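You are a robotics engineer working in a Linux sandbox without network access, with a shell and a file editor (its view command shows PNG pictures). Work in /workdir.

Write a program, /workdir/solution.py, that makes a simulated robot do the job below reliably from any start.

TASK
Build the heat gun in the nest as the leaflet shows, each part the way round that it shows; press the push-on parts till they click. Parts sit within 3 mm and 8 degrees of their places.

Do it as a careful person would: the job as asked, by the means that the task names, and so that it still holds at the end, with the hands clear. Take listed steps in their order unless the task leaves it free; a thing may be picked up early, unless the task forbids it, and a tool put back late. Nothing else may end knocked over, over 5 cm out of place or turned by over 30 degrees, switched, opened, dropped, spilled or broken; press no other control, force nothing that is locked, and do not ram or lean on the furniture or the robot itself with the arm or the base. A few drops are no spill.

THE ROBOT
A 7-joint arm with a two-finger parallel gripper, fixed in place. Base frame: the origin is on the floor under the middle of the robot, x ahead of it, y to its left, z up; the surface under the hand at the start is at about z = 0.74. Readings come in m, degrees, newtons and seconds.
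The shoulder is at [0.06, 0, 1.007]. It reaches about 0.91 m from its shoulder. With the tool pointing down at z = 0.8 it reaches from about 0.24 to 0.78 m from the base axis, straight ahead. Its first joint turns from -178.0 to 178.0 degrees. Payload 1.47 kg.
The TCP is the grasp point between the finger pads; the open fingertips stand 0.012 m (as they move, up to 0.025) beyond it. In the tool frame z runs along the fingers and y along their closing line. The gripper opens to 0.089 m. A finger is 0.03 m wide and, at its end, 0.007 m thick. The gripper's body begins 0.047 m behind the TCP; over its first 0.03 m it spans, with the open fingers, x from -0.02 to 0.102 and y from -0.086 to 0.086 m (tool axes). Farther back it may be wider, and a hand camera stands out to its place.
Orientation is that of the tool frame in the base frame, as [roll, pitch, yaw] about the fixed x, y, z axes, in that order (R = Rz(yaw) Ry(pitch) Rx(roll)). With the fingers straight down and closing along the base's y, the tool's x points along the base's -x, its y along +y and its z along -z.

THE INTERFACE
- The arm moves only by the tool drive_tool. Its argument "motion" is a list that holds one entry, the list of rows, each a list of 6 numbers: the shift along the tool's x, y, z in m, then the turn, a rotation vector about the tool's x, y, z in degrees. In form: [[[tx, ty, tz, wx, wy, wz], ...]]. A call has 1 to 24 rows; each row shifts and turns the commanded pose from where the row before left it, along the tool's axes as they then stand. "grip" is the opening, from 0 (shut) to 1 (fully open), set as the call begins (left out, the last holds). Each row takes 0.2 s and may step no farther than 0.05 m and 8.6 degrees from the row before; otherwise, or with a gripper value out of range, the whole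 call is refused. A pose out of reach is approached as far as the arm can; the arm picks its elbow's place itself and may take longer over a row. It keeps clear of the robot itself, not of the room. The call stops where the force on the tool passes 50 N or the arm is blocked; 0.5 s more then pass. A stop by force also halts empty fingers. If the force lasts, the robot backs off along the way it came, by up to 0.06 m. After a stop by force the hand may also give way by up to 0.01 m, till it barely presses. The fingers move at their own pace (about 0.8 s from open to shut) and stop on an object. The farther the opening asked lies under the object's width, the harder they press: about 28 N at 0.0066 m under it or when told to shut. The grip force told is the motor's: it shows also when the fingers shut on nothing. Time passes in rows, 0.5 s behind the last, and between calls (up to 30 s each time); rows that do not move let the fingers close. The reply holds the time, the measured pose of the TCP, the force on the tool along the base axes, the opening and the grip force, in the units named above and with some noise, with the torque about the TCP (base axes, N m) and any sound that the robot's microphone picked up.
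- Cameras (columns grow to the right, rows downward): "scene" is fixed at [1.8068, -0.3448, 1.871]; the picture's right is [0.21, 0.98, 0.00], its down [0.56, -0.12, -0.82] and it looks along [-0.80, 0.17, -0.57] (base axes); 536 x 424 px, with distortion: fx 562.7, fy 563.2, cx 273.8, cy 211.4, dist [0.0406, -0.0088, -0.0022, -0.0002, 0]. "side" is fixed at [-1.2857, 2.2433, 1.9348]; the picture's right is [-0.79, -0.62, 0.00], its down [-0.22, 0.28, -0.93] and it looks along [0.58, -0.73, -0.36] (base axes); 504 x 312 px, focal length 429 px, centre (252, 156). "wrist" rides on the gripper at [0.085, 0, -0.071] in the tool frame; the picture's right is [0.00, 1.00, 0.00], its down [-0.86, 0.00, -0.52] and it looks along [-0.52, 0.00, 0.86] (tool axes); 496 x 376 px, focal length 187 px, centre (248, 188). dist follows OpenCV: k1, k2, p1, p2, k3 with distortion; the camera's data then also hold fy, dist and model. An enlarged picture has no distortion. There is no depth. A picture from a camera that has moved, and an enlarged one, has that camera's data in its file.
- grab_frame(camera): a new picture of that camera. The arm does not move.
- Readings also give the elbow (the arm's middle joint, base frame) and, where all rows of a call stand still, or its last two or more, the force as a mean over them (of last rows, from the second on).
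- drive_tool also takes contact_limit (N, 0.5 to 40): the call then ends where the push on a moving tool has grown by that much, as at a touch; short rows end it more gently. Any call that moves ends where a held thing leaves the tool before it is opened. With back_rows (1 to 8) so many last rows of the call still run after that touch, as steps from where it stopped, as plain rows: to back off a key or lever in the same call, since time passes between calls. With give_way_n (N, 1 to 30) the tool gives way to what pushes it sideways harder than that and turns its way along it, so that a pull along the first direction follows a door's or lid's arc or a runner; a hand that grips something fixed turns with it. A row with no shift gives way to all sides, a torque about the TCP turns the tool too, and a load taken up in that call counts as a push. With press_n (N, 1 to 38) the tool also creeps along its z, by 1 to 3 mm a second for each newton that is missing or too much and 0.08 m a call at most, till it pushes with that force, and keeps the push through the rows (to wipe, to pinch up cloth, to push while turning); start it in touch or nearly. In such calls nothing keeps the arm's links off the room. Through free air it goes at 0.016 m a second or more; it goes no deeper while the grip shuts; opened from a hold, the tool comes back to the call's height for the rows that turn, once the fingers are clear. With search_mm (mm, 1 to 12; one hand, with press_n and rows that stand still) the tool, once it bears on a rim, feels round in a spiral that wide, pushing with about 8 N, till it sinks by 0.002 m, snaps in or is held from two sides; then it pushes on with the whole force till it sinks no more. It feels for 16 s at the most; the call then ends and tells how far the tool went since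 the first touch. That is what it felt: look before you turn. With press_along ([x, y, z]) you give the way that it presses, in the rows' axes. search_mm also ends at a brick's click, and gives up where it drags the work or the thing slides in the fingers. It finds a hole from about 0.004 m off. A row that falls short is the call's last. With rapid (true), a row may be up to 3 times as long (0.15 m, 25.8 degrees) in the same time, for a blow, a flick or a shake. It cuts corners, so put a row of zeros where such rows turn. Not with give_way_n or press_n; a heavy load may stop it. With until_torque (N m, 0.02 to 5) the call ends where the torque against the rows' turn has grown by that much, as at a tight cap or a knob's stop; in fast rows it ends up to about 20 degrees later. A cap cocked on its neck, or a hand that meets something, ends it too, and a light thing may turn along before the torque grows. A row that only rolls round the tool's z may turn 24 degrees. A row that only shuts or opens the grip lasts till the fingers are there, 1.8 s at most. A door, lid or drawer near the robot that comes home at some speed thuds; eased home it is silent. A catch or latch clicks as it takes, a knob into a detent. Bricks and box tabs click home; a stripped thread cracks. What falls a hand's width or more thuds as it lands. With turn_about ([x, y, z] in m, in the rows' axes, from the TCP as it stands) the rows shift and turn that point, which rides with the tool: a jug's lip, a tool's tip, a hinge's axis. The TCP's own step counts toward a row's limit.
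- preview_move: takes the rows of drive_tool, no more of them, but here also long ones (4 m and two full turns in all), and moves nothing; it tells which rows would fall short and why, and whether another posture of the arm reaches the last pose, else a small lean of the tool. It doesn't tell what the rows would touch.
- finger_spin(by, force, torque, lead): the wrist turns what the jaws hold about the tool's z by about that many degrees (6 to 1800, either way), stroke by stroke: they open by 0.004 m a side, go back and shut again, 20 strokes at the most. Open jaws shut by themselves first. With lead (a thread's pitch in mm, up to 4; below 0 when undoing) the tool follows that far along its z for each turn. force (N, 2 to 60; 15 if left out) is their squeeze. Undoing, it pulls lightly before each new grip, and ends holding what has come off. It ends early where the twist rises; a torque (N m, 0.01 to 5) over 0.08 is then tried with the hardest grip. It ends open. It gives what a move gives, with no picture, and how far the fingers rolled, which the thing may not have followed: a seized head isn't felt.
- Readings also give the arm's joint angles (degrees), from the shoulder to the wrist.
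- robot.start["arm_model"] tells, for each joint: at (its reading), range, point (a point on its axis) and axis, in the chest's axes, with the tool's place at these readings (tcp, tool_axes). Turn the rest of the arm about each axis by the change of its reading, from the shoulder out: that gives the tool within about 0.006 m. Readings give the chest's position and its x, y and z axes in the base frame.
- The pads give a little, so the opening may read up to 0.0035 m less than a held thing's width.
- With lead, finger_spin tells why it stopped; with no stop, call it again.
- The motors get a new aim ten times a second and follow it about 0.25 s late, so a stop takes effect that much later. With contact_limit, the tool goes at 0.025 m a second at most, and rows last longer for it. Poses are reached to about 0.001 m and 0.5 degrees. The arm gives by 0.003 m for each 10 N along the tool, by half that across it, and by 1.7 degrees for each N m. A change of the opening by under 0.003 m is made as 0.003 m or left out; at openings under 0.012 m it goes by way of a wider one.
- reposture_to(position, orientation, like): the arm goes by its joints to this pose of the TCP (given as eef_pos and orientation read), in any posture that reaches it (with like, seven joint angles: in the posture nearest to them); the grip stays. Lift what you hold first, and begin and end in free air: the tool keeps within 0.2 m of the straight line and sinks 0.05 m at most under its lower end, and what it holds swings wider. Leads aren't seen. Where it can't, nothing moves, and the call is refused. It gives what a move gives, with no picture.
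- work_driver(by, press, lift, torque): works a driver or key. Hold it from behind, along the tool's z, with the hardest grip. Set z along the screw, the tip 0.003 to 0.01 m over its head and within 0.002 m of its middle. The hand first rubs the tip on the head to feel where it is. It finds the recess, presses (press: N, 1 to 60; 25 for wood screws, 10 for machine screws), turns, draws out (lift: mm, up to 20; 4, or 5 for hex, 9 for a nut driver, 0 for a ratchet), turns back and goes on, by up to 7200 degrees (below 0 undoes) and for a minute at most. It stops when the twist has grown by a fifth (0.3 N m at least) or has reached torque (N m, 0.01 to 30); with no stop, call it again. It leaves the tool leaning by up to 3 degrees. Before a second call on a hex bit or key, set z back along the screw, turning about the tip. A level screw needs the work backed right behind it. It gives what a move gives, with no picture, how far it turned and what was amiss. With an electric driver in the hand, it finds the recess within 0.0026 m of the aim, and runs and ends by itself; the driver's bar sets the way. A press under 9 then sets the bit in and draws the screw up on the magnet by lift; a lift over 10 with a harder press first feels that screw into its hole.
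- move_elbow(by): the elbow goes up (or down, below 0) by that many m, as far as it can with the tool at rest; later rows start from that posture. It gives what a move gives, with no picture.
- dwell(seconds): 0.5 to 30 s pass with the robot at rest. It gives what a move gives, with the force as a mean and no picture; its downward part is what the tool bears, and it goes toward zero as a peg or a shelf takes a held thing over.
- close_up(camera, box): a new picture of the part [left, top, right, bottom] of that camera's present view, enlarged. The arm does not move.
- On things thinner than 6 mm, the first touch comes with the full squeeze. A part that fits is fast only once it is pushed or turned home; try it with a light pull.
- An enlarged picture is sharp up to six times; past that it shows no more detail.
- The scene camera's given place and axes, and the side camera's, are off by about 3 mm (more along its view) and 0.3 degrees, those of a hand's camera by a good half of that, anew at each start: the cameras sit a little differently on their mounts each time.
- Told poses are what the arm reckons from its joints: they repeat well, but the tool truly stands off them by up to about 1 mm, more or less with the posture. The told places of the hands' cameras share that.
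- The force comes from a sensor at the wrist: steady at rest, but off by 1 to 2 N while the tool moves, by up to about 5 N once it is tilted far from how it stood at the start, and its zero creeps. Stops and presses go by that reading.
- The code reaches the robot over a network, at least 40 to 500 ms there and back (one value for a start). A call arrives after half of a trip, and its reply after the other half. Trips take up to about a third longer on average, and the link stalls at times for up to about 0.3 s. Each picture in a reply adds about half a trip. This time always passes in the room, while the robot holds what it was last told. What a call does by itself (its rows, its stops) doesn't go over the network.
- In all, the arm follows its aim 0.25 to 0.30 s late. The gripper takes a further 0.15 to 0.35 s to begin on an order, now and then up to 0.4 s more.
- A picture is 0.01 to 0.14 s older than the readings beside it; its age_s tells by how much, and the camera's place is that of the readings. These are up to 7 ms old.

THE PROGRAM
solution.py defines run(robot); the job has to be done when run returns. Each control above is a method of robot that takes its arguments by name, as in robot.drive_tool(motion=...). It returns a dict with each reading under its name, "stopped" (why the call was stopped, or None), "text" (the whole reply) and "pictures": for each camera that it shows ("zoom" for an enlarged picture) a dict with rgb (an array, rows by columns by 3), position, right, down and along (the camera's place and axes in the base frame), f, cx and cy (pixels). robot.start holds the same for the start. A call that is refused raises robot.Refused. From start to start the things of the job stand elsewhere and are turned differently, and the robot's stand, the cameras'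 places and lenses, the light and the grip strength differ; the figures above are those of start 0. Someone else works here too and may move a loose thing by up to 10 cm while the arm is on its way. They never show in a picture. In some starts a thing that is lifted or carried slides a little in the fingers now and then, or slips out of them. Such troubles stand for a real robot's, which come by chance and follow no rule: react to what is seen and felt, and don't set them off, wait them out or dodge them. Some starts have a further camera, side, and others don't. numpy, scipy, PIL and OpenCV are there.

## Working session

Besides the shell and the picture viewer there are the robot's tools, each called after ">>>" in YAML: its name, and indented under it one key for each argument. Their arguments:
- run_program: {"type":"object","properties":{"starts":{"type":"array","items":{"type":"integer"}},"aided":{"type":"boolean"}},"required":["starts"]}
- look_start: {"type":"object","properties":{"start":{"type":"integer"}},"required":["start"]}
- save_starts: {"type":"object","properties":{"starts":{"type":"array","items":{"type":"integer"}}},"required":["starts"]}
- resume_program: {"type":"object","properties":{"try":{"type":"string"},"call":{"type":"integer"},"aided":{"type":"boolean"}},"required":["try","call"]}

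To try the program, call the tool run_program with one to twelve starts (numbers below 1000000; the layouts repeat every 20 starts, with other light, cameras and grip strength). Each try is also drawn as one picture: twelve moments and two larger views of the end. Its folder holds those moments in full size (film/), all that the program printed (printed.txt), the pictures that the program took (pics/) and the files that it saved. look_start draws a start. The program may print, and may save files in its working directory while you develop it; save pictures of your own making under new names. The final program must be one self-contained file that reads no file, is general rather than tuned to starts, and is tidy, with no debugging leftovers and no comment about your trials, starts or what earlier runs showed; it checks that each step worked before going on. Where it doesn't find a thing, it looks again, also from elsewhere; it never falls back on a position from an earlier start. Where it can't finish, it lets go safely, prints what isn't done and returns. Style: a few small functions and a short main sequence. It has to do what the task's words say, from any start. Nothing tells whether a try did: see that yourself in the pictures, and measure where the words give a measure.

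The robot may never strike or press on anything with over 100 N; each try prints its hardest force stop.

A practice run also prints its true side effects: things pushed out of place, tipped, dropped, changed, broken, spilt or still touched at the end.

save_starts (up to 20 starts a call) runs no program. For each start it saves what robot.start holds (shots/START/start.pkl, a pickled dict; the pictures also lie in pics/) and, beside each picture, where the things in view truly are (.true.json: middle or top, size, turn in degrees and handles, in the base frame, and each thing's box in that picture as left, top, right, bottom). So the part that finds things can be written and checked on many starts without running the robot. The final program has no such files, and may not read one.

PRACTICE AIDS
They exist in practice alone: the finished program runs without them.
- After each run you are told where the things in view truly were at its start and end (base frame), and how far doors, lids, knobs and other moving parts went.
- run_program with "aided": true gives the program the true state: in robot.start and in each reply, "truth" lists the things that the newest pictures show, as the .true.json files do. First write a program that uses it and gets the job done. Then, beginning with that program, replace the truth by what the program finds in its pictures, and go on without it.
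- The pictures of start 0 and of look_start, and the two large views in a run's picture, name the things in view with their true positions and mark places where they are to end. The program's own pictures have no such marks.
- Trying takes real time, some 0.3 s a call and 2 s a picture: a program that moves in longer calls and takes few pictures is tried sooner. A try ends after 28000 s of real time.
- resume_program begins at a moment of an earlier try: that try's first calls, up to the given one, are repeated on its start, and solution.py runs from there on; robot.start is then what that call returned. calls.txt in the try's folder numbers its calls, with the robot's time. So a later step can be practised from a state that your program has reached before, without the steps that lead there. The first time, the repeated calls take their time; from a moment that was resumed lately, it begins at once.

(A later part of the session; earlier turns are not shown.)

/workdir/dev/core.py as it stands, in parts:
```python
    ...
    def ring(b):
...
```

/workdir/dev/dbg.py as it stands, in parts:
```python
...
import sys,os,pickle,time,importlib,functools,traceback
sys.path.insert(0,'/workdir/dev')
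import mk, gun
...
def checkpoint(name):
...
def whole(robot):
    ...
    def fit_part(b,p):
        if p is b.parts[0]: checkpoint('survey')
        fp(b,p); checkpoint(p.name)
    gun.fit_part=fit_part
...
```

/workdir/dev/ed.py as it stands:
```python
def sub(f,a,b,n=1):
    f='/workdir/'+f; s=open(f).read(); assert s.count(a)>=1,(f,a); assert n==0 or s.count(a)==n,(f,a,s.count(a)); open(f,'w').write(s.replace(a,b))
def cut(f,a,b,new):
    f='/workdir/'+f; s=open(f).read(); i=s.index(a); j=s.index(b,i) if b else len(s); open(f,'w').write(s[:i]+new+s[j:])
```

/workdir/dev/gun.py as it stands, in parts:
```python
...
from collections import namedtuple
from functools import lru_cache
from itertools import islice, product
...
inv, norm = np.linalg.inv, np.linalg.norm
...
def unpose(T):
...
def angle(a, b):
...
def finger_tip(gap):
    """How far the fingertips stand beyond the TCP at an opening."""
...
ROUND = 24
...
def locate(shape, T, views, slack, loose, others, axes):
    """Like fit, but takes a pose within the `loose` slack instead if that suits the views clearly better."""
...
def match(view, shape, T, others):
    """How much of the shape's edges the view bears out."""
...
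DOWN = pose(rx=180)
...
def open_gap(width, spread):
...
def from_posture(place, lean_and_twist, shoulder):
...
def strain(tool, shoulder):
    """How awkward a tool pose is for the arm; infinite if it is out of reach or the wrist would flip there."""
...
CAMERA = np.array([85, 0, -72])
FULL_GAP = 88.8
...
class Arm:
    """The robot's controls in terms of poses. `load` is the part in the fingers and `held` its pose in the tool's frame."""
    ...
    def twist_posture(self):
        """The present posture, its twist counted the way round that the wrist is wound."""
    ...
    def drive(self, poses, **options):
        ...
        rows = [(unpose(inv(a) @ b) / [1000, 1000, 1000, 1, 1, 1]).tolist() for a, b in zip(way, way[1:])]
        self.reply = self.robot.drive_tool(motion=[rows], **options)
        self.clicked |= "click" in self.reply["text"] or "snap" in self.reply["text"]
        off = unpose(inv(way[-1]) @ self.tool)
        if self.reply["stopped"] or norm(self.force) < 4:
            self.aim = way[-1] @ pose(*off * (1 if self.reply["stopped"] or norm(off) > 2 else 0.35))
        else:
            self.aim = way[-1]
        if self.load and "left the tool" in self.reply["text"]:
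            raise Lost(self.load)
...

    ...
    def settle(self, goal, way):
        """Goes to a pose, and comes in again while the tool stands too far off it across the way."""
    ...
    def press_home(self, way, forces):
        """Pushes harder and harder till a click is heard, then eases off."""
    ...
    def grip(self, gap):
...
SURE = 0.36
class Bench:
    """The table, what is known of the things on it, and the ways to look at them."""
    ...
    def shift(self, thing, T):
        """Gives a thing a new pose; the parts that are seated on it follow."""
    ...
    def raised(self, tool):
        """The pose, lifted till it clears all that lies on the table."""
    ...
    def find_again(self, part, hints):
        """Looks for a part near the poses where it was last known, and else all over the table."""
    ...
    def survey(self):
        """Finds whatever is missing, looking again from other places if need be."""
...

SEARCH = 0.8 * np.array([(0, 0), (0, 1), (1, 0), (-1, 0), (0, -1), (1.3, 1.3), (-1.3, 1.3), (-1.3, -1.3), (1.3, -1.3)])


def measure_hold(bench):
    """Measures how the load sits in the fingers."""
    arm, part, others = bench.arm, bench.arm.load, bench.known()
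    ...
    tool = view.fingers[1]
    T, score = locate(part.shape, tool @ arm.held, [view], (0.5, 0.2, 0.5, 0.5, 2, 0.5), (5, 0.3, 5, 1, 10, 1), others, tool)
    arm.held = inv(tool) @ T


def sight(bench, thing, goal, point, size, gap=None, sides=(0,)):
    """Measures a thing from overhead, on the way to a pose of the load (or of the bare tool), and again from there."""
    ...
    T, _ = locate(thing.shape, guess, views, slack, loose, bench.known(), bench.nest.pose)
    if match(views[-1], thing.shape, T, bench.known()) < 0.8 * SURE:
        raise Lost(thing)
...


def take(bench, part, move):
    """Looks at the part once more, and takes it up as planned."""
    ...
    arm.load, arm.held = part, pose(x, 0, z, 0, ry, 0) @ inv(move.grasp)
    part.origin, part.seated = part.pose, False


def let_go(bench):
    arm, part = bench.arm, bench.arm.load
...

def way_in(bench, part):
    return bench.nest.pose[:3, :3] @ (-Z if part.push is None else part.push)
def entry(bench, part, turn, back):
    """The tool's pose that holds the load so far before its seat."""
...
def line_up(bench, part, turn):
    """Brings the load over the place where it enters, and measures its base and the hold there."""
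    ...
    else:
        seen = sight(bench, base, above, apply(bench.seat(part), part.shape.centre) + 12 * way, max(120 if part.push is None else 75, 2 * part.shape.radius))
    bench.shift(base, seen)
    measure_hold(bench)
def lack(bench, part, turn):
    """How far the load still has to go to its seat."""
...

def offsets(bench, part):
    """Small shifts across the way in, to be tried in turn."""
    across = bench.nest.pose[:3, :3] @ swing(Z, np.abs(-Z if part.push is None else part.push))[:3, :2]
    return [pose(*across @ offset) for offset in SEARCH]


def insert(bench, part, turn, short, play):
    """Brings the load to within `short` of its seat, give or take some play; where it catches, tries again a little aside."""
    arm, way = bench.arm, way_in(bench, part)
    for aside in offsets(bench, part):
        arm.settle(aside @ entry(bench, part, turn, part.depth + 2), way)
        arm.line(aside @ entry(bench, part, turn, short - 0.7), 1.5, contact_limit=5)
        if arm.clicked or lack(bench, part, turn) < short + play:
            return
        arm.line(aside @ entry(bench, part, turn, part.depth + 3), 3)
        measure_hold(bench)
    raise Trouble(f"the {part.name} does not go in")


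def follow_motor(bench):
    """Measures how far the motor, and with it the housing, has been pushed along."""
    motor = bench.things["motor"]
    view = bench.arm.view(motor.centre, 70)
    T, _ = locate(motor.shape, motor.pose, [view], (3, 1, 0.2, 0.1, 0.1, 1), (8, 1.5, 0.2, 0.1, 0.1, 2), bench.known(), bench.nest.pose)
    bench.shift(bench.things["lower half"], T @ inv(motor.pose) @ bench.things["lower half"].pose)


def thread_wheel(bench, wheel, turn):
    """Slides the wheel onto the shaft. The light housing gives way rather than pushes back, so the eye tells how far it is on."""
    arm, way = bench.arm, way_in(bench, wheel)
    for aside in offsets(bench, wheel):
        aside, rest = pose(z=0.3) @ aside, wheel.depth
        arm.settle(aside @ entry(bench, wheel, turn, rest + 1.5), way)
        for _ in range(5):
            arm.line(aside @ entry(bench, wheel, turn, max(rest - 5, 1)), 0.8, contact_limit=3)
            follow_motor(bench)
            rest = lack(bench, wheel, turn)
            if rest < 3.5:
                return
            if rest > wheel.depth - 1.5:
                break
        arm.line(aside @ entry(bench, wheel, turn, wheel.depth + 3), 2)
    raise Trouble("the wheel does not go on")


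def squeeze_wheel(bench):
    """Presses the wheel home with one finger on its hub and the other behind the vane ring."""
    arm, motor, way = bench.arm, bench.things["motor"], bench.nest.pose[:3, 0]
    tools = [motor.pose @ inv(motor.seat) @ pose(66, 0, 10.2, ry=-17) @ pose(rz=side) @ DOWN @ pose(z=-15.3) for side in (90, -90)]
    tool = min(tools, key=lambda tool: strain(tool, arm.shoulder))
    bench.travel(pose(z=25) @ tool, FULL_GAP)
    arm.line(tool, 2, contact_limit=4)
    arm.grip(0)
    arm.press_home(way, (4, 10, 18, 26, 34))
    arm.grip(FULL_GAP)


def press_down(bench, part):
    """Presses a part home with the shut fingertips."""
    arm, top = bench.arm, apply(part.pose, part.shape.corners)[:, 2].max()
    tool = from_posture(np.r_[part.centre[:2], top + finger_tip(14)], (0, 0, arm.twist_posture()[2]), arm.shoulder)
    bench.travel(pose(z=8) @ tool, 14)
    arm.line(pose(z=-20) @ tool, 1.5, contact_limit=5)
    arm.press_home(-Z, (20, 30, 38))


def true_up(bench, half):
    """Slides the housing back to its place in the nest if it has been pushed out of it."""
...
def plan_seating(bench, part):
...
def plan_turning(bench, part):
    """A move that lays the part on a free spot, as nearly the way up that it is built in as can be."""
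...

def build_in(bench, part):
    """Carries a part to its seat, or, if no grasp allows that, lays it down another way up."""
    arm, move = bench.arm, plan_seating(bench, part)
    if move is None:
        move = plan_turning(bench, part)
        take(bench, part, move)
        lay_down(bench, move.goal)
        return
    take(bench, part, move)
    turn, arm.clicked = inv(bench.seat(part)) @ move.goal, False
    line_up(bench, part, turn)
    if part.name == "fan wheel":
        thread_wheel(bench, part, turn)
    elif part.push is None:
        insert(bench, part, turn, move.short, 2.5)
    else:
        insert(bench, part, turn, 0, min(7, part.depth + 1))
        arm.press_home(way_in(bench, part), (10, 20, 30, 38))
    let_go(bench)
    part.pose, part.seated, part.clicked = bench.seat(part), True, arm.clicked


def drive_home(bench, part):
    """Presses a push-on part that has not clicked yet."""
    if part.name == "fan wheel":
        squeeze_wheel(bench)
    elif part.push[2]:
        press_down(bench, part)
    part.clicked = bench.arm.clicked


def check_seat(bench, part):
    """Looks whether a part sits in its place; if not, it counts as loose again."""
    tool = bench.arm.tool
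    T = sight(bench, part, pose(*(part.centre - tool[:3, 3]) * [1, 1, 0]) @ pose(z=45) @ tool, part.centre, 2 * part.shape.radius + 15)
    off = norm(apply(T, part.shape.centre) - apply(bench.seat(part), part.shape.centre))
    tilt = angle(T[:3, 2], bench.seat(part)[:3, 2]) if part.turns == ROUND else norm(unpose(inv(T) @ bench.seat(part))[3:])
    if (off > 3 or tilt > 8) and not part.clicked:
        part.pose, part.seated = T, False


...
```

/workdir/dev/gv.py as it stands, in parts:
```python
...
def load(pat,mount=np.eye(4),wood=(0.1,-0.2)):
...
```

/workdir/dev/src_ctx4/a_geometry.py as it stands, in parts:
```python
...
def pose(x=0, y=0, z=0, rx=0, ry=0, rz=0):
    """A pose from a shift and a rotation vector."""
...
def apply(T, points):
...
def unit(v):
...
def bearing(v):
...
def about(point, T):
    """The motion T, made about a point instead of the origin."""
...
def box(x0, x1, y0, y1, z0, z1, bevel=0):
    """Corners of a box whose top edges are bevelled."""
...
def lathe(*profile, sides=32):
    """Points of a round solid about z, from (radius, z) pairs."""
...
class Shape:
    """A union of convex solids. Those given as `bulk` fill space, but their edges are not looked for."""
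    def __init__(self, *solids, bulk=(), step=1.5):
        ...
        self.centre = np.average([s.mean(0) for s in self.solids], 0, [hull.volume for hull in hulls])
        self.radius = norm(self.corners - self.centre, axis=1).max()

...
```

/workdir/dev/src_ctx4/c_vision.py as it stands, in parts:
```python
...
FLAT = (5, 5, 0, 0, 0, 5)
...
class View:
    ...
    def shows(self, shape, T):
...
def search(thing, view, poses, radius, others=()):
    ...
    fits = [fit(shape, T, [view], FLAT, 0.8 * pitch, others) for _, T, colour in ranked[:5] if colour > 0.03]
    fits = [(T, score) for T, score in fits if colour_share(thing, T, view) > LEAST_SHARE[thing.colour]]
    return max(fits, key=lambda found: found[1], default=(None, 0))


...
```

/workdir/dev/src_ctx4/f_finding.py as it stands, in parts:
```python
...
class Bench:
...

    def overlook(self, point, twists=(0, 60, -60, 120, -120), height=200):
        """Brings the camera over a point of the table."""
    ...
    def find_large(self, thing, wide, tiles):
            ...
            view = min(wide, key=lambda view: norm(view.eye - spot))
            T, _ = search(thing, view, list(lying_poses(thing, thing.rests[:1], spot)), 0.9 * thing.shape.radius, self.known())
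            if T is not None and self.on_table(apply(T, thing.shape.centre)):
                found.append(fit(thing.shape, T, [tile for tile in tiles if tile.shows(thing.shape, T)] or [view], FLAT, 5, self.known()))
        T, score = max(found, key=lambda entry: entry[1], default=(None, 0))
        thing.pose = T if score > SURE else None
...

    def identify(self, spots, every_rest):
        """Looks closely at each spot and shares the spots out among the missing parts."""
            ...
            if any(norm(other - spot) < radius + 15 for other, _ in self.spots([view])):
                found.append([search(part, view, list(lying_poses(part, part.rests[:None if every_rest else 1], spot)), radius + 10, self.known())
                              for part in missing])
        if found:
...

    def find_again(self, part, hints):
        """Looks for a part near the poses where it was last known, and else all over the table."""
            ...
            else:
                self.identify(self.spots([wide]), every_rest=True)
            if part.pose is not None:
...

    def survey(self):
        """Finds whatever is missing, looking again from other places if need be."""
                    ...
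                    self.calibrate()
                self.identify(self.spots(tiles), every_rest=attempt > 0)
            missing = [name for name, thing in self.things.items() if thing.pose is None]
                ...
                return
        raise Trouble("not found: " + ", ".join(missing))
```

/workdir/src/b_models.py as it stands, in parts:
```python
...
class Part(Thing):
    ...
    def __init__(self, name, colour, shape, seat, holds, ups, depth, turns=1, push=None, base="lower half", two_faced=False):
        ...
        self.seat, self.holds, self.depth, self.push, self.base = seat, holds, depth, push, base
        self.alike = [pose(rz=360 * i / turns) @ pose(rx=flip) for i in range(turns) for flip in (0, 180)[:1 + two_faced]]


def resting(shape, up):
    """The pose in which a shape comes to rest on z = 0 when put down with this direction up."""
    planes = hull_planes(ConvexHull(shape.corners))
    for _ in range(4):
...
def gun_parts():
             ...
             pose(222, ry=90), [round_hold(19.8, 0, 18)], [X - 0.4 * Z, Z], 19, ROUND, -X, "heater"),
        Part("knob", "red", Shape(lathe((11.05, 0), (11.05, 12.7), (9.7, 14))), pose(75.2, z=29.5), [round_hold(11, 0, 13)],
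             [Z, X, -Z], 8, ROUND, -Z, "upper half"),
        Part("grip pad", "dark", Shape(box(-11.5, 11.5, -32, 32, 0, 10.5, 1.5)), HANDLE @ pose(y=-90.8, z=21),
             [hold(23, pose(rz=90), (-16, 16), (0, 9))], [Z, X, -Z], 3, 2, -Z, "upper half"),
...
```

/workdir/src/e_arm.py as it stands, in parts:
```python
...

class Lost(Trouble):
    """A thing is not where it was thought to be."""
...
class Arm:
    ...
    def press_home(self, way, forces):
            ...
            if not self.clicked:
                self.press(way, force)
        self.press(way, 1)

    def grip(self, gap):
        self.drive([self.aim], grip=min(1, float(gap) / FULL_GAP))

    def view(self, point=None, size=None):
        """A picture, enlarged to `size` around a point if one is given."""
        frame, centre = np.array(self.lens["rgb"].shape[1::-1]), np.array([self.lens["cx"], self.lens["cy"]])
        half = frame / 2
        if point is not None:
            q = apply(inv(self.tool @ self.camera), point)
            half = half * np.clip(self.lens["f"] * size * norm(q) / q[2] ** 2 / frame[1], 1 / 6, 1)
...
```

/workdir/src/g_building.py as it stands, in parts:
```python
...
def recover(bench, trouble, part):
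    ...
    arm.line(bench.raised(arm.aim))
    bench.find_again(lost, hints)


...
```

```bash
cd /workdir; rm -rf dev/src_ctx5; cp -r src dev/src_ctx5; cat > /tmp/e.py <<'E'
import sys; sys.path.insert(0,'/workdir/dev')
from ed import *
# models
sub('src/b_models.py','Shape(lathe((11.05, 0), (11.05, 12.7), (9.7, 14)))','Shape(lathe((11.05, 0), (11.05, 12.7), (9.7, 14)), *rings(0, 3.3))')
sub('src/b_models.py','Shape(box(-11.5, 11.5, -32, 32, 0, 10.5, 1.5))','Shape(box(-11.5, 11.5, -32, 32, 0, 10.5, 1.5), box(-3.3, 3.3, -26.3, 26.3, -0.05, 1))')
sub('src/b_models.py','''for flip in (0, 180)[:1 + two_faced]]
''','''for flip in (0, 180)[:1 + two_faced]]

    @property
    def done(self):
        return self.seated and (self.push is None or self.clicked)
''')
# vision
sub('src/c_vision.py','''    fits = [(T, score) for T, score in fits if colour_share(thing, T, view) > LEAST_SHARE[thing.colour]]
    return max(fits, key=lambda found: found[1], default=(None, 0))
''','''    for T, _ in sorted(fits, key=lambda found: found[1])[-1:]:
        fits.append(fit(shape, about(apply(T, shape.middle), pose(rz=180)) @ T, [view], FLAT, 0.8 * pitch, others))
    fits = [(T, score) for T, score in fits if colour_share(thing, T, view) > LEAST_SHARE[thing.colour]]
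    return max(fits, key=lambda found: found[1], default=(None, 0))


def recognise(part, view, rests, spot, radius, others):
    """Searches for a part in each of these rests, and takes the one that accounts for most edges."""
    def support(T, score):
        return score and score * np.sqrt(len(view.seen(part.shape, T, others, most=9999)[0]))
    return max([search(part, view, list(lying_poses(part, [rest], spot)), radius, others) for rest in rests], key=lambda found: support(*found))
''')
sub('src/a_geometry.py','''        self.radius = norm''','''        self.middle = (self.corners.min(0) + self.corners.max(0)) / 2
        self.radius = norm''')
# arm
sub('src/e_arm.py','''                self.press(way, force)
        self.press(way, 1)
''','''                self.press(way, force)
        if not self.clicked:
            self.line(pose(*4 * way) @ self.aim, 0.4, contact_limit=7)
        self.press(way, 1)

    def unwind(self):
        """Brings the upper arm, which winds up over many moves, back to its middle. The tool has to hang free and straight."""
        joints = self.reply["joint angles"]
        like = [bearing(self.tool[:3, 3] - self.shoulder), 0, 0, joints[3], 0, joints[5], 0]
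        self.reply = self.robot.reposture_to(position=self.reply["eef_pos"], orientation=self.reply["orientation"], like=like)
        self.aim = self.tool
''')
# finding
sub('src/f_finding.py','''            T, _ = search(thing, view, list(lying_poses(thing, thing.rests[:1], spot)), 0.9 * thing.shape.radius, self.known())
            if T is not None and self.on_table(apply(T, thing.shape.centre)):
                found.append(fit(thing.shape, T, [tile for tile in tiles if tile.shows(thing.shape, T)] or [view], FLAT, 5, self.known()))
''','''            rough, first = recognise(thing, view, thing.rests[:1], spot, 0.9 * thing.shape.radius, self.known())
            if rough is not None and self.on_table(apply(rough, thing.shape.centre)):
                for reach in 5, 10:
                    T, score = fit(thing.shape, rough, [tile for tile in tiles if tile.shows(thing.shape, rough)] or [view], FLAT, reach, self.known())
                    found.append((T, 0.3 * first + 0.7 * score))
''')
sub('src/f_finding.py','''                found.append([search(part, view, list(lying_poses(part, part.rests[:None if every_rest else 1], spot)), radius + 10, self.known())
                              for part in missing])''','''                found.append([recognise(part, view, part.rests[:None if every_rest or part.origin is not None else 1], spot, radius + 10, self.known())
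                              for part in missing])''')
sub('src/f_finding.py','def identify(self, spots, every_rest):','def identify(self, spots, every_rest=False):')
sub('src/f_finding.py','self.identify(self.spots([wide]), every_rest=True)','self.identify(self.spots([wide]))')
sub('src/f_finding.py','every_rest=attempt > 0','every_rest=attempt > 1')
sub('src/f_finding.py','''    def overlook(self''','''    def straighten(self):
        """Unwinds the arm, high over the table, if it has wound up."""
        if abs(self.arm.reply["joint angles"][2]) > 50:
            out = unit((self.arm.tool[:3, 3] - self.arm.shoulder) * [1, 1, 0])
            self.travel(from_posture(np.r_[(self.arm.shoulder + 400 * out)[:2], self.table + 300], (0, 0, 0), self.arm.shoulder))
            self.arm.unwind()

    def overlook(self''')
sub('src/f_finding.py','raise Trouble("not found: " + ", ".join(missing))','raise Hopeless("not found: " + ", ".join(missing))')
sub('src/e_arm.py','''class Lost(Trouble):''','''class Hopeless(Exception):
    """The job can't be finished."""


class Lost(Trouble):''')
E
python /tmp/e.py; grep -n "thread_wheel" -A60 runs/028_start2/log.txt | grep -E "fit |lack" | cut -c1-150 | head -50
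```

```text
459-      lack(gun) [0.39 -0.26 -1.28] [-0.25 0.08 0.25]
461-      lack(gun) [0.39 -0.40 -0.48] [-0.25 0.08 0.25]
463-      lack(gun) [-0.52 -0.03 -0.17] [-0.24 0.12 -0.25]
465-      lack(gun) [-0.21 -0.50 -0.64] [0.16 0.12 -0.25]
467-    fit motor [281] [2.81 -0.45 0.01 -0.00 0.02 0.58] score 0.54 [0.62]
469-      lack(gun) [2.68 -1.14 -1.19] [-0.03 -0.09 -0.24]
471-    fit motor [283] [2.77 -0.16 -0.01 0.00 0.00 0.04] score 0.53 [0.58]
473-      lack(gun) [5.07 -0.71 -0.41] [-0.13 -0.30 -0.10]
475-    fit motor [285] [0.44 0.27 -0.02 0.00 -0.00 0.13] score 0.56 [0.61]
477-      lack(gun) [0.03 0.11 0.53] [0.17 0.17 0.31]
480-      lack(gun) [-0.25 0.30 -0.55] [0.18 0.22 -0.29]
482-      lack(gun) [-0.53 0.02 -0.05] [0.18 0.22 -0.29]
484-      lack(gun) [1.69 -0.89 -0.70] [-0.23 -0.12 0.19]
486-    fit motor [291] [1.78 0.31 -0.02 0.00 -0.01 -0.61] score 0.52 [0.58]
488-      lack(gun) [5.61 -0.08 0.07] [-0.24 -0.23 0.39]
490-    fit motor [293] [0.02 0.39 -0.03 0.00 0.01 -0.06] score 0.54 [0.59]
492-      lack(gun) [-0.36 0.50 0.20] [0.28 0.00 -0.04]
495-      lack(gun) [0.45 -0.14 -0.49] [0.08 0.21 -0.12]
497-      lack(gun) [0.35 -0.09 -0.38] [-0.02 0.31 -0.12]
499-      lack(gun) [3.97 -0.31 -0.25] [-0.22 0.10 -0.03]
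501-    fit motor [299] [0.36 -0.14 -0.01 0.00 0.00 -0.30] score 0.51 [0.56]
503-      lack(gun) [-0.72 0.01 -0.21] [0.47 0.18 0.27]
506-      lack(gun) [0.26 -0.02 0.71] [-0.12 -0.38 -0.27]
508-      lack(gun) [0.12 0.34 -0.09] [0.18 0.12 -0.23]
510-      lack(gun) [4.25 -0.83 -0.07] [0.08 0.01 -0.14]
512-    fit motor [305] [-0.32 -0.38 -0.00 -0.00 0.01 -0.09] score 0.51 [0.57]
514-      lack(gun) [0.14 0.94 0.09] [0.19 0.01 -0.06]
517-      lack(gun) [5.31 -0.22 0.42] [-0.11 -0.20 0.03]
```

```bash
cd /workdir; cat > /tmp/e.py <<'E'
import sys; sys.path.insert(0,'/workdir/dev')
from ed import *
sub('src/a_geometry.py','from functools import','from contextlib import suppress\nfrom functools import')
sub('src/e_arm.py','''        self.reply = self.robot.drive_tool(motion=[rows], **options)
''','''        try:
            self.reply = self.robot.drive_tool(motion=[rows], **options)
        except self.robot.Refused as refusal:
            raise Trouble(f"a move was refused: {refusal}") from None
''')
sub('src/e_arm.py','''        if self.load and "left the tool" in self.reply["text"]:''','''        if self.load and ("left the tool" in self.reply["text"] or self.gap < 1.5):''')
sub('src/e_arm.py','''        self.reply = self.robot.reposture_to(position=self.reply["eef_pos"], orientation=self.reply["orientation"], like=like)
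''','''        with suppress(self.robot.Refused):
            self.reply = self.robot.reposture_to(position=self.reply["eef_pos"], orientation=self.reply["orientation"], like=like)
''')
sub('src/f_finding.py','self.identify(self.spots([wide]))','self.identify(self.spots([wide]), every_rest=True)')
sub('src/f_finding.py','def identify(self, spots, every_rest=False):','def identify(self, spots, every_rest):')
f='src/g_building.py'
cut(f,'SEARCH =','def measure_hold','''SEARCH = [(0, 0), (0.8, 0), (-0.8, 0), (0, 0.7), (0, -0.7), (1.6, 0), (-1.6, 0), (1.1, 1.2), (-1.1, 1.2), (-1.1, -1.2), (1.1, -1.2)]


''')
sub(f,'''"""Measures how the load sits in the fingers."""''','''"""Measures how the load sits in the fingers, and tells how far it has moved in them."""''')
sub(f,'''    T, score = locate(part.shape, tool @ arm.held, [view], (0.5, 0.2, 0.5, 0.5, 2, 0.5), (5, 0.3, 5, 1, 10, 1), others, tool)
    arm.held = inv(tool) @ T
''','''    T, _ = locate(part.shape, tool @ arm.held, [view], (0.5, 0.2, 0.5, 0.5, 2, 0.5), (5, 0.3, 5, 1, 10, 1), others, tool)
    arm.held, before = inv(tool) @ T, arm.held
    return norm((arm.held @ inv(before))[:3, 3])
''')
sub(f,'''    if match(views[-1], thing.shape, T, bench.known()) < 0.8 * SURE:''','''    if max(match(view, thing.shape, T, bench.known()) for view in (views if thing.seated else views[-1:])) < 0.8 * SURE:''')
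sub(f,'part.origin, part.seated = part.pose, False','part.origin, part.seated, part.clicked = part.pose, False, False')
cut(f,'def let_go','def way_in','''def let_go(bench, spread):
    arm, part = bench.arm, bench.arm.load
    part.pose, arm.load, arm.held = arm.tool @ arm.held, None, pose()
    arm.grip(open_gap(arm.gap, spread))


def lay_down(bench, goal):
    """Stands the load on the table or in the rack."""
    arm, part = bench.arm, bench.arm.load
    bench.travel(pose(z=35) @ goal @ inv(arm.held))
    measure_hold(bench)
    tool = goal @ inv(arm.held)
    for limit in 2.5, 5:
        if arm.tool[2, 3] > tool[2, 3] + 2:
            arm.line(pose(z=-1.5) @ tool, 3, contact_limit=limit)
    let_go(bench, 5.5)
    part.pose = goal


''')
sub(f,'''    else:
        seen = sight(bench, base, above, apply(bench.seat(part), part''','''    elif part.name == "upper half":
        seen = sight(bench, base, above, apply(base.pose, [80, -30, 0]), 200, sides=(70, -70))
    else:
        seen = sight(bench, base, above, apply(bench.seat(part), part''')
cut(f,'def offsets','def follow_motor','''def offsets(bench, part):
    """Small shifts across the way in, to be tried in turn: first along the line of sight, where the eye is least sure."""
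    way = way_in(bench, part)
    side = unit(np.cross(way, part.centre - apply(bench.arm.tool, CAMERA)))
    return [pose(*a * np.cross(side, way) + b * side) for a, b in SEARCH]


def insert(bench, part, turn, short):
    """Brings the load to `short` of its seat, or presses it on; where it catches, tries again a little aside."""
    arm, way = bench.arm, way_in(bench, part)
    for aside in offsets(bench, part):
        arm.settle(aside @ entry(bench, part, turn, part.depth + 2), way)
        arm.line(aside @ entry(bench, part, turn, short - 0.7), 1.5, contact_limit=5)
        if part.push is None and lack(bench, part, turn) < short + 2.5:
            return
        if part.push is not None and lack(bench, part, turn) < min(7.5, part.depth + 1.5):
            arm.press_home(way, (10, 20, 30, 38))
            if arm.clicked or part.push[2] and measure_hold(bench) > 1.5:
                return
        arm.line(aside @ entry(bench, part, turn, part.depth + 3), 3)
        measure_hold(bench)
    raise Trouble(f"the {part.name} does not go in")


''')
cut(f,'def thread_wheel','def true_up','''def thread_wheel(bench, wheel, turn):
    """Slides the wheel onto the shaft. The light housing gives way rather than pushes back, so the eye tells how far it is on."""
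    arm, way = bench.arm, way_in(bench, wheel)
    arm.line(entry(bench, wheel, turn, wheel.depth + 3), 3)
    follow_motor(bench)
    measure_hold(bench)
    for aside in offsets(bench, wheel):
        aside, rest = pose(z=0.3) @ aside, wheel.depth
        arm.settle(aside @ entry(bench, wheel, turn, rest + 1.5), way)
        for _ in range(5):
            arm.line(aside @ entry(bench, wheel, turn, max(rest - 5, 1)), 0.8, contact_limit=3)
            follow_motor(bench)
            rest = lack(bench, wheel, turn)
            if rest < 2.8:
                return
            if rest > wheel.depth - 1.5:
                break
        arm.line(aside @ entry(bench, wheel, turn, wheel.depth + 3), 2)
    raise Trouble("the wheel does not go on")


def squeeze_wheel(bench):
    """Presses the wheel home with one finger on its hub and the other behind the vane ring."""
    arm, housing = bench.arm, bench.things["lower half"]
    grasp = min([pose(63.7, 0, 21.2, ry=-10) @ pose(rz=side) @ DOWN for side in (90, -90)], key=lambda T: strain(housing.pose @ T, arm.shoulder))
    bench.shift(housing, sight(bench, housing, housing.pose @ grasp @ pose(z=-35), apply(housing.pose, [70, 0, 0]), 130, 78.8))
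    for along in 0, -1.2, 1.2:
        tool = housing.pose @ pose(along) @ grasp
        arm.settle(tool @ pose(z=-28), Z)
        arm.line(tool, 2, contact_limit=5)
        if arm.tool[2, 3] < tool[2, 3] + 4:
            arm.grip(0)
            arm.press_home(housing.pose[:3, 0], (4, 10, 18, 26, 34))
            arm.grip(78.8)
            break
    arm.line(arm.aim @ pose(z=-30), 3)
    true_up(bench, housing)


def press_down(bench, part):
    """Presses a part home with the shut fingertips."""
    arm, top = bench.arm, apply(part.pose, (95, 0, 29) if part.name == "upper half" else part.shape.middle * 2)
    tool = from_posture(top + finger_tip(0) * Z, (0, 0, 0), arm.shoulder)
    bench.travel(pose(z=15) @ tool, 0.1)
    arm.line(pose(z=-3) @ tool, 1.5, contact_limit=5)
    arm.press_home(-Z, (20, 30, 38))


''')
cut(f,'def build_in',None,'''def build_in(bench, part):
    """Carries a part to its seat, or, if no grasp allows that, lays it down another way up."""
    arm, move = bench.arm, plan_seating(bench, part)
    if move is None:
        move = plan_turning(bench, part)
        take(bench, part, move)
        lay_down(bench, move.goal)
        return
    take(bench, part, move)
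    turn, arm.clicked = inv(bench.seat(part)) @ move.goal, False
    line_up(bench, part, turn)
    if part.name == "fan wheel":
        thread_wheel(bench, part, turn)
    else:
        insert(bench, part, turn, move.short)
    let_go(bench, 2.2)
    part.pose, part.seated, part.clicked = bench.seat(part), True, arm.clicked


def drive_home(bench, part):
    """Presses a push-on part that has not clicked yet."""
    try:
        if part.name == "fan wheel":
            squeeze_wheel(bench)
        else:
            press_down(bench, part)
    finally:
        part.clicked = bench.arm.clicked


def check_seat(bench, part):
    """Looks whether a part sits in its place; if not, it counts as loose again."""
    if part.name.endswith("half") and part.done:
        return true_up(bench, part)
    tool, seat = from_posture(part.centre, (0, 0, bench.arm.twist_posture()[2].clip(-150, 150)), bench.arm.shoulder), bench.seat(part)
    tool[2, 3] = bench.nest.pose[2, 3] + 80
    T = sight(bench, part, tool, part.centre, 2 * part.shape.radius + 15, FULL_GAP)
    off = norm(apply(T, part.shape.centre) - apply(seat, part.shape.centre))
    tilt = angle(T[:3, 2], seat[:3, 2]) if part.turns == ROUND else norm(unpose(inv(T) @ seat)[3:])
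    if off > 3 + 2 * part.clicked or tilt > 8 or not (part.done or part.name == "fan wheel"):
        part.pose, part.seated = T, False


def recover(bench, trouble, part):
    """Frees the hand after a mishap, and finds again what was lost."""
    arm, lost = bench.arm, getattr(trouble, "thing", part)
    hints = []
    if arm.load is lost and isinstance(trouble, Lost):
        hints = [lost.origin]
        let_go(bench, 0)
    elif arm.load:
        lay_down(bench, arm.load.origin)
    else:
        arm.grip(open_gap(arm.gap, 2.2))
    arm.line(bench.raised(arm.aim))
    seated, was = lost.seated, lost.pose
    bench.find_again(lost, [was, *hints])
    found, lost.pose = lost.pose, was
    lost.seated = seated and norm(apply(found, lost.shape.centre) - lost.centre) < 12
    bench.shift(lost, found)


def fit_part(bench, part):
    """Builds a part in unless it is in already, checks it, and starts over after a mishap."""
    trouble = None
    for _ in range(9):
        try:
            if trouble:
                recover(bench, trouble, part)
            trouble = None
            bench.straighten()
            if not part.seated:
                build_in(bench, part)
            if part.seated and not part.done:
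                drive_home(bench, part)
            if part.seated:
                check_seat(bench, part)
            if part.done:
                return
        except Trouble as mishap:
            trouble = mishap
    raise Hopeless(f"the {part.name} could not be fitted")


def stand_clear(bench):
    """Puts down whatever is in the hand, and lifts the hand away."""
    arm = bench.arm
    with suppress(Trouble):
        if arm.load:
            lay_down(bench, arm.load.origin)
    with suppress(Trouble):
        if arm.load:
            arm.line(pose(z=-300) @ arm.aim, 5, contact_limit=4)
            let_go(bench, 5)
        arm.line(pose(z=40) @ bench.raised(arm.aim))


def run(robot):
    bench = Bench(Arm(robot))
    inner, outer = bench.parts[:12], bench.parts[12:]
    try:
        bench.survey()
        for part in 2 * inner + 2 * outer:  # each second round looks the work over
            fit_part(bench, part)
    except (Hopeless, Trouble) as reason:
        print(f"Stopped: {reason}. Not fitted:", ", ".join(part.name for part in bench.parts if not part.done))
    stand_clear(bench)
''')
sub('dev/dbg.py',"""        if p is b.parts[0]: checkpoint('survey')
        fp(b,p); checkpoint(p.name)""","""        if p is b.parts[0] and not p.seated: checkpoint('survey')
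        again=p.done; fp(b,p); checkpoint(p.name+' 2'*again)""")
E
python /tmp/e.py; cat > solution.py <<'E'
import sys; sys.path.insert(0,'/workdir/dev')
from dbg import *
def run(robot): whole(robot)
E
cd dev; python -c "import dbg"; python -m pyflakes gun.py 2>&1 | head; cat mk.py
```

```text
python3.13: No module named pyflakes
"""concatenate src/*.py -> dev/gun.py"""
import glob
open('/workdir/dev/gun.py','w').write(''.join(open(f).read() for f in sorted(glob.glob('/workdir/src/*.py'))))
```

```bash
cd /workdir; cat solution.py; ls runs | tail -3; grep -n "def " src/g_building.py; grep -n "recognise\|Hopeless\|suppress" src/*.py | cut -c1-140; cd dev; python -c "import dbg; print('ok')"
```

```text
import sys; sys.path.insert(0,'/workdir/dev')
from dbg import *
def run(robot): whole(robot)
029_start0
030_start0
031_start0
8:def measure_hold(bench):
18:def sight(bench, thing, goal, point, size, gap=None, sides=(0,)):
43:def take(bench, part, move):
62:def let_go(bench, spread):
68:def lay_down(bench, goal):
81:def way_in(bench, part):
85:def entry(bench, part, turn, back):
90:def line_up(bench, part, turn):
104:def lack(bench, part, turn):
109:def offsets(bench, part):
116:def insert(bench, part, turn, short):
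133:def follow_motor(bench):
141:def thread_wheel(bench, wheel, turn):
162:def squeeze_wheel(bench):
180:def press_down(bench, part):
189:def true_up(bench, half):
206:def plan_seating(bench, part):
213:def plan_turning(bench, part):
225:def build_in(bench, part):
244:def drive_home(bench, part):
255:def check_seat(bench, part):
268:def recover(bench, trouble, part):
287:def fit_part(bench, part):
309:def stand_clear(bench):
322:def run(robot):
src/a_geometry.py:7:from contextlib import suppress
src/c_vision.py:216:def recognise(part, view, rests, spot, radius, others):
src/e_arm.py:13:class Hopeless(Exception):
src/e_arm.py:111:        with suppress(self.robot.Refused):
src/f_finding.py:130:            rough, first = recognise(thing, view, thing.rests[:1], spot, 0.9 * thing.shape.radius, self.known())
src/f_finding.py:166:                found.append([recognise(part, view, part.rests[:None if every_rest or part.origin is not None else 1], 
src/f_finding.py:207:        raise Hopeless("not found: " + ", ".join(missing))
src/g_building.py:306:    raise Hopeless(f"the {part.name} could not be fitted")
src/g_building.py:312:    with suppress(Trouble):
src/g_building.py:315:    with suppress(Trouble):
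src/g_building.py:329:    except (Hopeless, Trouble) as reason:
ok
```

```bash
cd /workdir; cat > /tmp/e.py <<'E'
import sys; sys.path.insert(0,'/workdir/dev')
from ed import *
cut('src/f_finding.py','    def find_again','    def survey','''    def look_around(self, part, hint):
        """Looks for a missing part at and around a pose."""
        middle = apply(hint, part.shape.centre)
        self.overlook(middle, height=200 + part.shape.radius)
        close, wide = self.arm.view(middle, 2 * part.shape.radius + 70), self.arm.view(middle, 2 * part.shape.radius + 240)
        T, score = search(part, close, [about(middle, pose(rz=yaw)) @ hint for yaw in range(-30, 31, 6)], 25, self.known())
        if score > 1.3 * SURE:
            part.pose = T
        elif part.shape.radius > 100:
            self.find_large(part, [wide], [wide])
        else:
            self.identify(self.spots([wide]), every_rest=True)

    def find_again(self, part, hints):
        """Looks for a part near the poses where it was last known, and else all over the table."""
        was, part.pose = part.pose, None
        try:
            for hint in was, *hints:
                if part.pose is None:
                    self.look_around(part, hint)
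            if part.pose is None:
                self.survey()
        finally:
            found, part.pose = part.pose, was
        part.seated = part.seated and norm(apply(found, part.shape.centre) - part.centre) < 12
        self.shift(part, found)

''')
sub('src/g_building.py','''    seated, was = lost.seated, lost.pose
    bench.find_again(lost, [was, *hints])
    found, lost.pose = lost.pose, was
    lost.seated = seated and norm(apply(found, lost.shape.centre) - lost.centre) < 12
    bench.shift(lost, found)
''','''    bench.find_again(lost, hints)
''')
E
python /tmp/e.py; cd dev; python -c "import dbg; print('ok')"
```

```text
ok
```

>>> run_program:
  starts: [1,3]

```text
start 1: the program ran to its end; ended at 1916 s after 806 calls; force stops 0; side effects: none; picture: runs/032_start1/film.png
truly, at the start (base frame, m): lower housing half middle [0.343, -0.052, 0.758], turned 2.0 degrees; air grille middle [0.502, -0.233, 0.774], turned -3.0 degrees; vane ring middle [0.498, -0.277, 0.774], turned -6.0 degrees; heater cartridge middle [0.569, -0.222, 0.772], turned -10.0 degrees; fan motor middle [0.517, -0.394, 0.767], turned -123.0 degrees; ceramic cutout middle [0.292, 0.25, 0.754], turned -164.0 degrees; trigger switch middle [0.402, 0.446, 0.754], turned 118.0 degrees; speed board middle [0.368, 0.319, 0.754], turned -145.0 degrees; block capacitor middle [0.317, 0.549, 0.754], turned -23.0 degrees; mains inlet middle [0.553, 0.042, 0.755], turned -36.0 degrees; trigger middle [0.663, 0.333, 0.751], turned 5.0 degrees; fan wheel middle [0.702, -0.223, 0.748], turned -158.0 degrees; upper housing half middle [0.614, 0.534, 0.759], turned -1.0 degrees; heat shield middle [0.507, -0.166, 0.778], turned -94.0 degrees; spot nozzle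 middle [0.54, -0.073, 0.755], turned -149.0 degrees; grip pad middle [0.366, -0.376, 0.745], turned -153.0 degrees
truly, at the end (base frame, m): lower housing half middle [0.446, 0.154, 0.783], turned -90.0 degrees; air grille middle [0.517, 0.241, 0.793], turned 180.0 degrees; vane ring middle [0.517, 0.151, 0.793], turned -180.0 degrees; heater cartridge middle [0.517, 0.072, 0.794], turned 172.0 degrees; fan motor middle [0.517, 0.186, 0.793], turned 0.0 degrees; ceramic cutout middle [0.475, 0.164, 0.792], turned 75.0 degrees; trigger switch middle [0.453, 0.178, 0.792], turned 75.0 degrees; speed board middle [0.414, 0.179, 0.792], turned -105.0 degrees; block capacitor middle [0.386, 0.187, 0.792], turned -105.0 degrees; mains inlet middle [0.365, 0.193, 0.793], turned -105.0 degrees; trigger middle [0.445, 0.153, 0.793], turned -103.0 degrees; fan wheel middle [0.517, 0.21, 0.793], turned -180.0 degrees; upper housing half middle [0.446, 0.154, 0.813], turned -90.0 degrees; heat shield middle [0.517, 0.051, 0.793], turned 88.0 degrees; spot nozzle middle [0.518, -0.001, 0.792], turned 1.0 degrees; grip pad middle [0.429, 0.176, 0.819], turned -90.0 degrees

start 3: the program ran to its end; ended at 1351 s after 698 calls; force stops 0; side effects: none; picture: runs/032_start3/film.png
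truly, at the start (base frame, m): lower housing half middle [0.38, -0.175, 0.758], turned -96.0 degrees; air grille middle [0.595, -0.38, 0.774], turned 8.0 degrees; vane ring middle [0.6, -0.424, 0.774], turned 5.0 degrees; heater cartridge middle [0.659, -0.356, 0.772], turned 1.0 degrees; fan motor middle [0.543, -0.118, 0.767], turned -39.0 degrees; ceramic cutout middle [0.377, 0.445, 0.754], turned -146.0 degrees; trigger switch middle [0.439, 0.53, 0.754], turned -33.0 degrees; speed board middle [0.384, 0.389, 0.754], turned -167.0 degrees; block capacitor middle [0.281, 0.085, 0.754], turned 23.0 degrees; mains inlet middle [0.619, 0.163, 0.755], turned 0.0 degrees; trigger middle [0.3, 0.341, 0.751], turned -59.0 degrees; fan wheel middle [0.474, -0.403, 0.748], turned -13.0 degrees; upper housing half middle [0.552, 0.329, 0.759], turned -91.0 degrees; heat shield middle [0.588, -0.314, 0.778], turned -83.0 degrees; spot nozzle middle [0.338, -0.465, 0.755], turned -47.0 degrees; grip pad middle [0.321, -0.351, 0.745], turned 50.0 degrees
truly, at the end (base frame, m): lower housing half middle [0.446, 0.055, 0.783], turned -90.0 degrees; air grille middle [0.517, 0.143, 0.793], turned -179.0 degrees; vane ring middle [0.518, 0.051, 0.793], turned -180.0 degrees; heater cartridge middle [0.517, -0.027, 0.794], turned 9.0 degrees; fan motor middle [0.517, 0.087, 0.793], turned -180.0 degrees; ceramic cutout middle [0.475, 0.065, 0.792], turned 75.0 degrees; trigger switch middle [0.452, 0.079, 0.792], turned 75.0 degrees; speed board middle [0.415, 0.081, 0.792], turned -105.0 degrees; block capacitor middle [0.386, 0.088, 0.792], turned 75.0 degrees; mains inlet middle [0.365, 0.094, 0.793], turned -105.0 degrees; trigger middle [0.445, 0.054, 0.793], turned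 -105.0 degrees; fan wheel middle [0.517, 0.111, 0.793], turned 0.0 degrees; upper housing half middle [0.446, 0.055, 0.813], turned -90.0 degrees; heat shield middle [0.517, -0.047, 0.793], turned 39.0 degrees; spot nozzle middle [0.517, -0.1, 0.792], turned -1.0 degrees; grip pad middle [0.429, 0.077, 0.819], turned 90.0 degrees
```

```bash
cd /workdir; for s in 1 3; do echo "--- $s"; cat runs/032_start$s/printed.txt | head -5; dev/lg 032_start$s '==|!!|heard|left the|NONE|CRASH' 170; done
```

```text
--- 1
== checkpoint survey call 98
== checkpoint lower half call 126
== checkpoint heater call 151
   !! insert the vane ring does not go in
  !! build_in the vane ring does not go in
== checkpoint vane ring call 255
== checkpoint motor call 279
   plan fan wheel NONE 18.4s
   #385 t1005 1r [0.0 0.0 0.0] {'grip': 0.0} -> [515.8 178.3 818.2] F[-2.3 -0.2 4.5] g70.7/28 heard: snap
== checkpoint fan wheel call 404
== checkpoint air grille call 428
    !! sight the trigger is not where it was
   !! take the trigger is not where it was
  !! build_in the trigger is not where it was
== checkpoint trigger call 472
== checkpoint switch call 496
== checkpoint board call 522
== checkpoint cutout call 545
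== checkpoint inlet call 566
== checkpoint capacitor call 588
== checkpoint lower half 2 call 600
== checkpoint heater 2 call 604
== checkpoint vane ring 2 call 608
== checkpoint motor 2 call 612
== checkpoint fan wheel 2 call 616
== checkpoint air grille 2 call 620
== checkpoint trigger 2 call 624
== checkpoint switch 2 call 628
== checkpoint board 2 call 632
== checkpoint cutout 2 call 636
== checkpoint inlet 2 call 640
== checkpoint capacitor 2 call 644
   #675 t1629 4r [0.0 0.0 0.0] {'press_n': 38} -> [521.4 155.5 847.4] F[-11.1 -6.6 38.1] g0.0/22 heard: snap
== checkpoint upper half call 680
   #702 t1698 23r [-34.0 0.0 -0.1] {'cl': 5} -> [516.5 56.7 803.5] F[-1.2 -2.6 0.0] g56.1/28 heard: snap
== checkpoint heat shield call 708
   #727 t1755 4r [0.0 0.0 0.0] {'press_n': 10} -> [516.3 13.1 806.5] F[-1.1 -6.9 1.0] g39.1/28 heard: snap
== checkpoint nozzle call 733
   #751 t1806 4r [0.0 -0.0 0.0] {'press_n': 20} -> [517.9 174.6 849.9] F[-6.3 -3.3 19.4] g21.8/28 heard: snap
== checkpoint knob call 757
   #779 t1863 4r [0.0 -0.0 0.0] {'press_n': 30} -> [430.3 175.8 839.0] F[-12.2 -4.3 28.6] g23.1/27 heard: snap
== checkpoint grip pad call 785
== checkpoint upper half 2 call 789
== checkpoint heat shield 2 call 793
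== checkpoint nozzle 2 call 797
== checkpoint knob 2 call 801
== checkpoint grip pad 2 call 805
== end real 1753s cpu 356s
--- 3
== checkpoint survey call 84
== checkpoint lower half call 108
== checkpoint heater call 133
   !! insert the vane ring does not go in
  !! build_in the vane ring does not go in
== checkpoint vane ring call 233
== checkpoint motor call 256
   plan fan wheel NONE 30.5s
   #299 t693 1r [0.0 -0.0 0.0] {'grip': 0.0} -> [517.1 80.8 817.2] F[-2.1 -0.2 4.5] g71.2/28 heard: snap
== checkpoint fan wheel call 318
== checkpoint air grille call 340
== checkpoint trigger call 363
== checkpoint switch call 386
== checkpoint board call 407
== checkpoint cutout call 428
== checkpoint inlet call 454
== checkpoint capacitor call 481
== checkpoint lower half 2 call 493
== checkpoint heater 2 call 497
== checkpoint vane ring 2 call 501
== checkpoint motor 2 call 505
== checkpoint fan wheel 2 call 509
== checkpoint air grille 2 call 513
== checkpoint trigger 2 call 517
== checkpoint switch 2 call 521
== checkpoint board 2 call 525
== checkpoint cutout 2 call 529
== checkpoint inlet 2 call 533
== checkpoint capacitor 2 call 537
   #559 t1121 11r [0.2 0.1 4.0] {'cl': 7} -> [516.7 101.5 807.9] F[-0.2 0.4 -1.3] g58.0/28 heard: snap | stopped in row 9: TOUCH
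== checkpoint upper half call 565
   #585 t1173 23r [-33.7 0.2 0.5] {'cl': 5} -> [514.6 -43.8 802.2] F[0.1 -1.9 -1.6] g55.9/28 heard: snap
== checkpoint heat shield call 591
   #610 t1219 4r [0.0 0.0 0.0] {'press_n': 10} -> [513.9 -86.8 805.5] F[0.8 -8.6 -1.8] g39.1/28 heard: snap
== checkpoint nozzle call 616
   #644 t1271 4r [0.0 0.0 0.0] {'press_n': 30} -> [517.9 74.5 861.7] F[-11.8 -1.8 30.4] g0.0/22 heard: snap
== checkpoint knob call 649
   #671 t1312 4r [0.0 -0.0 0.0] {'press_n': 30} -> [429.5 76.6 839.6] F[-13.0 -4.2 30.3] g22.8/28 heard: snap
== checkpoint grip pad call 677
== checkpoint upper half 2 call 681
== checkpoint heat shield 2 call 685
== checkpoint nozzle 2 call 689
== checkpoint knob 2 call 693
== checkpoint grip pad 2 call 697
== end real 1328s cpu 341s
```

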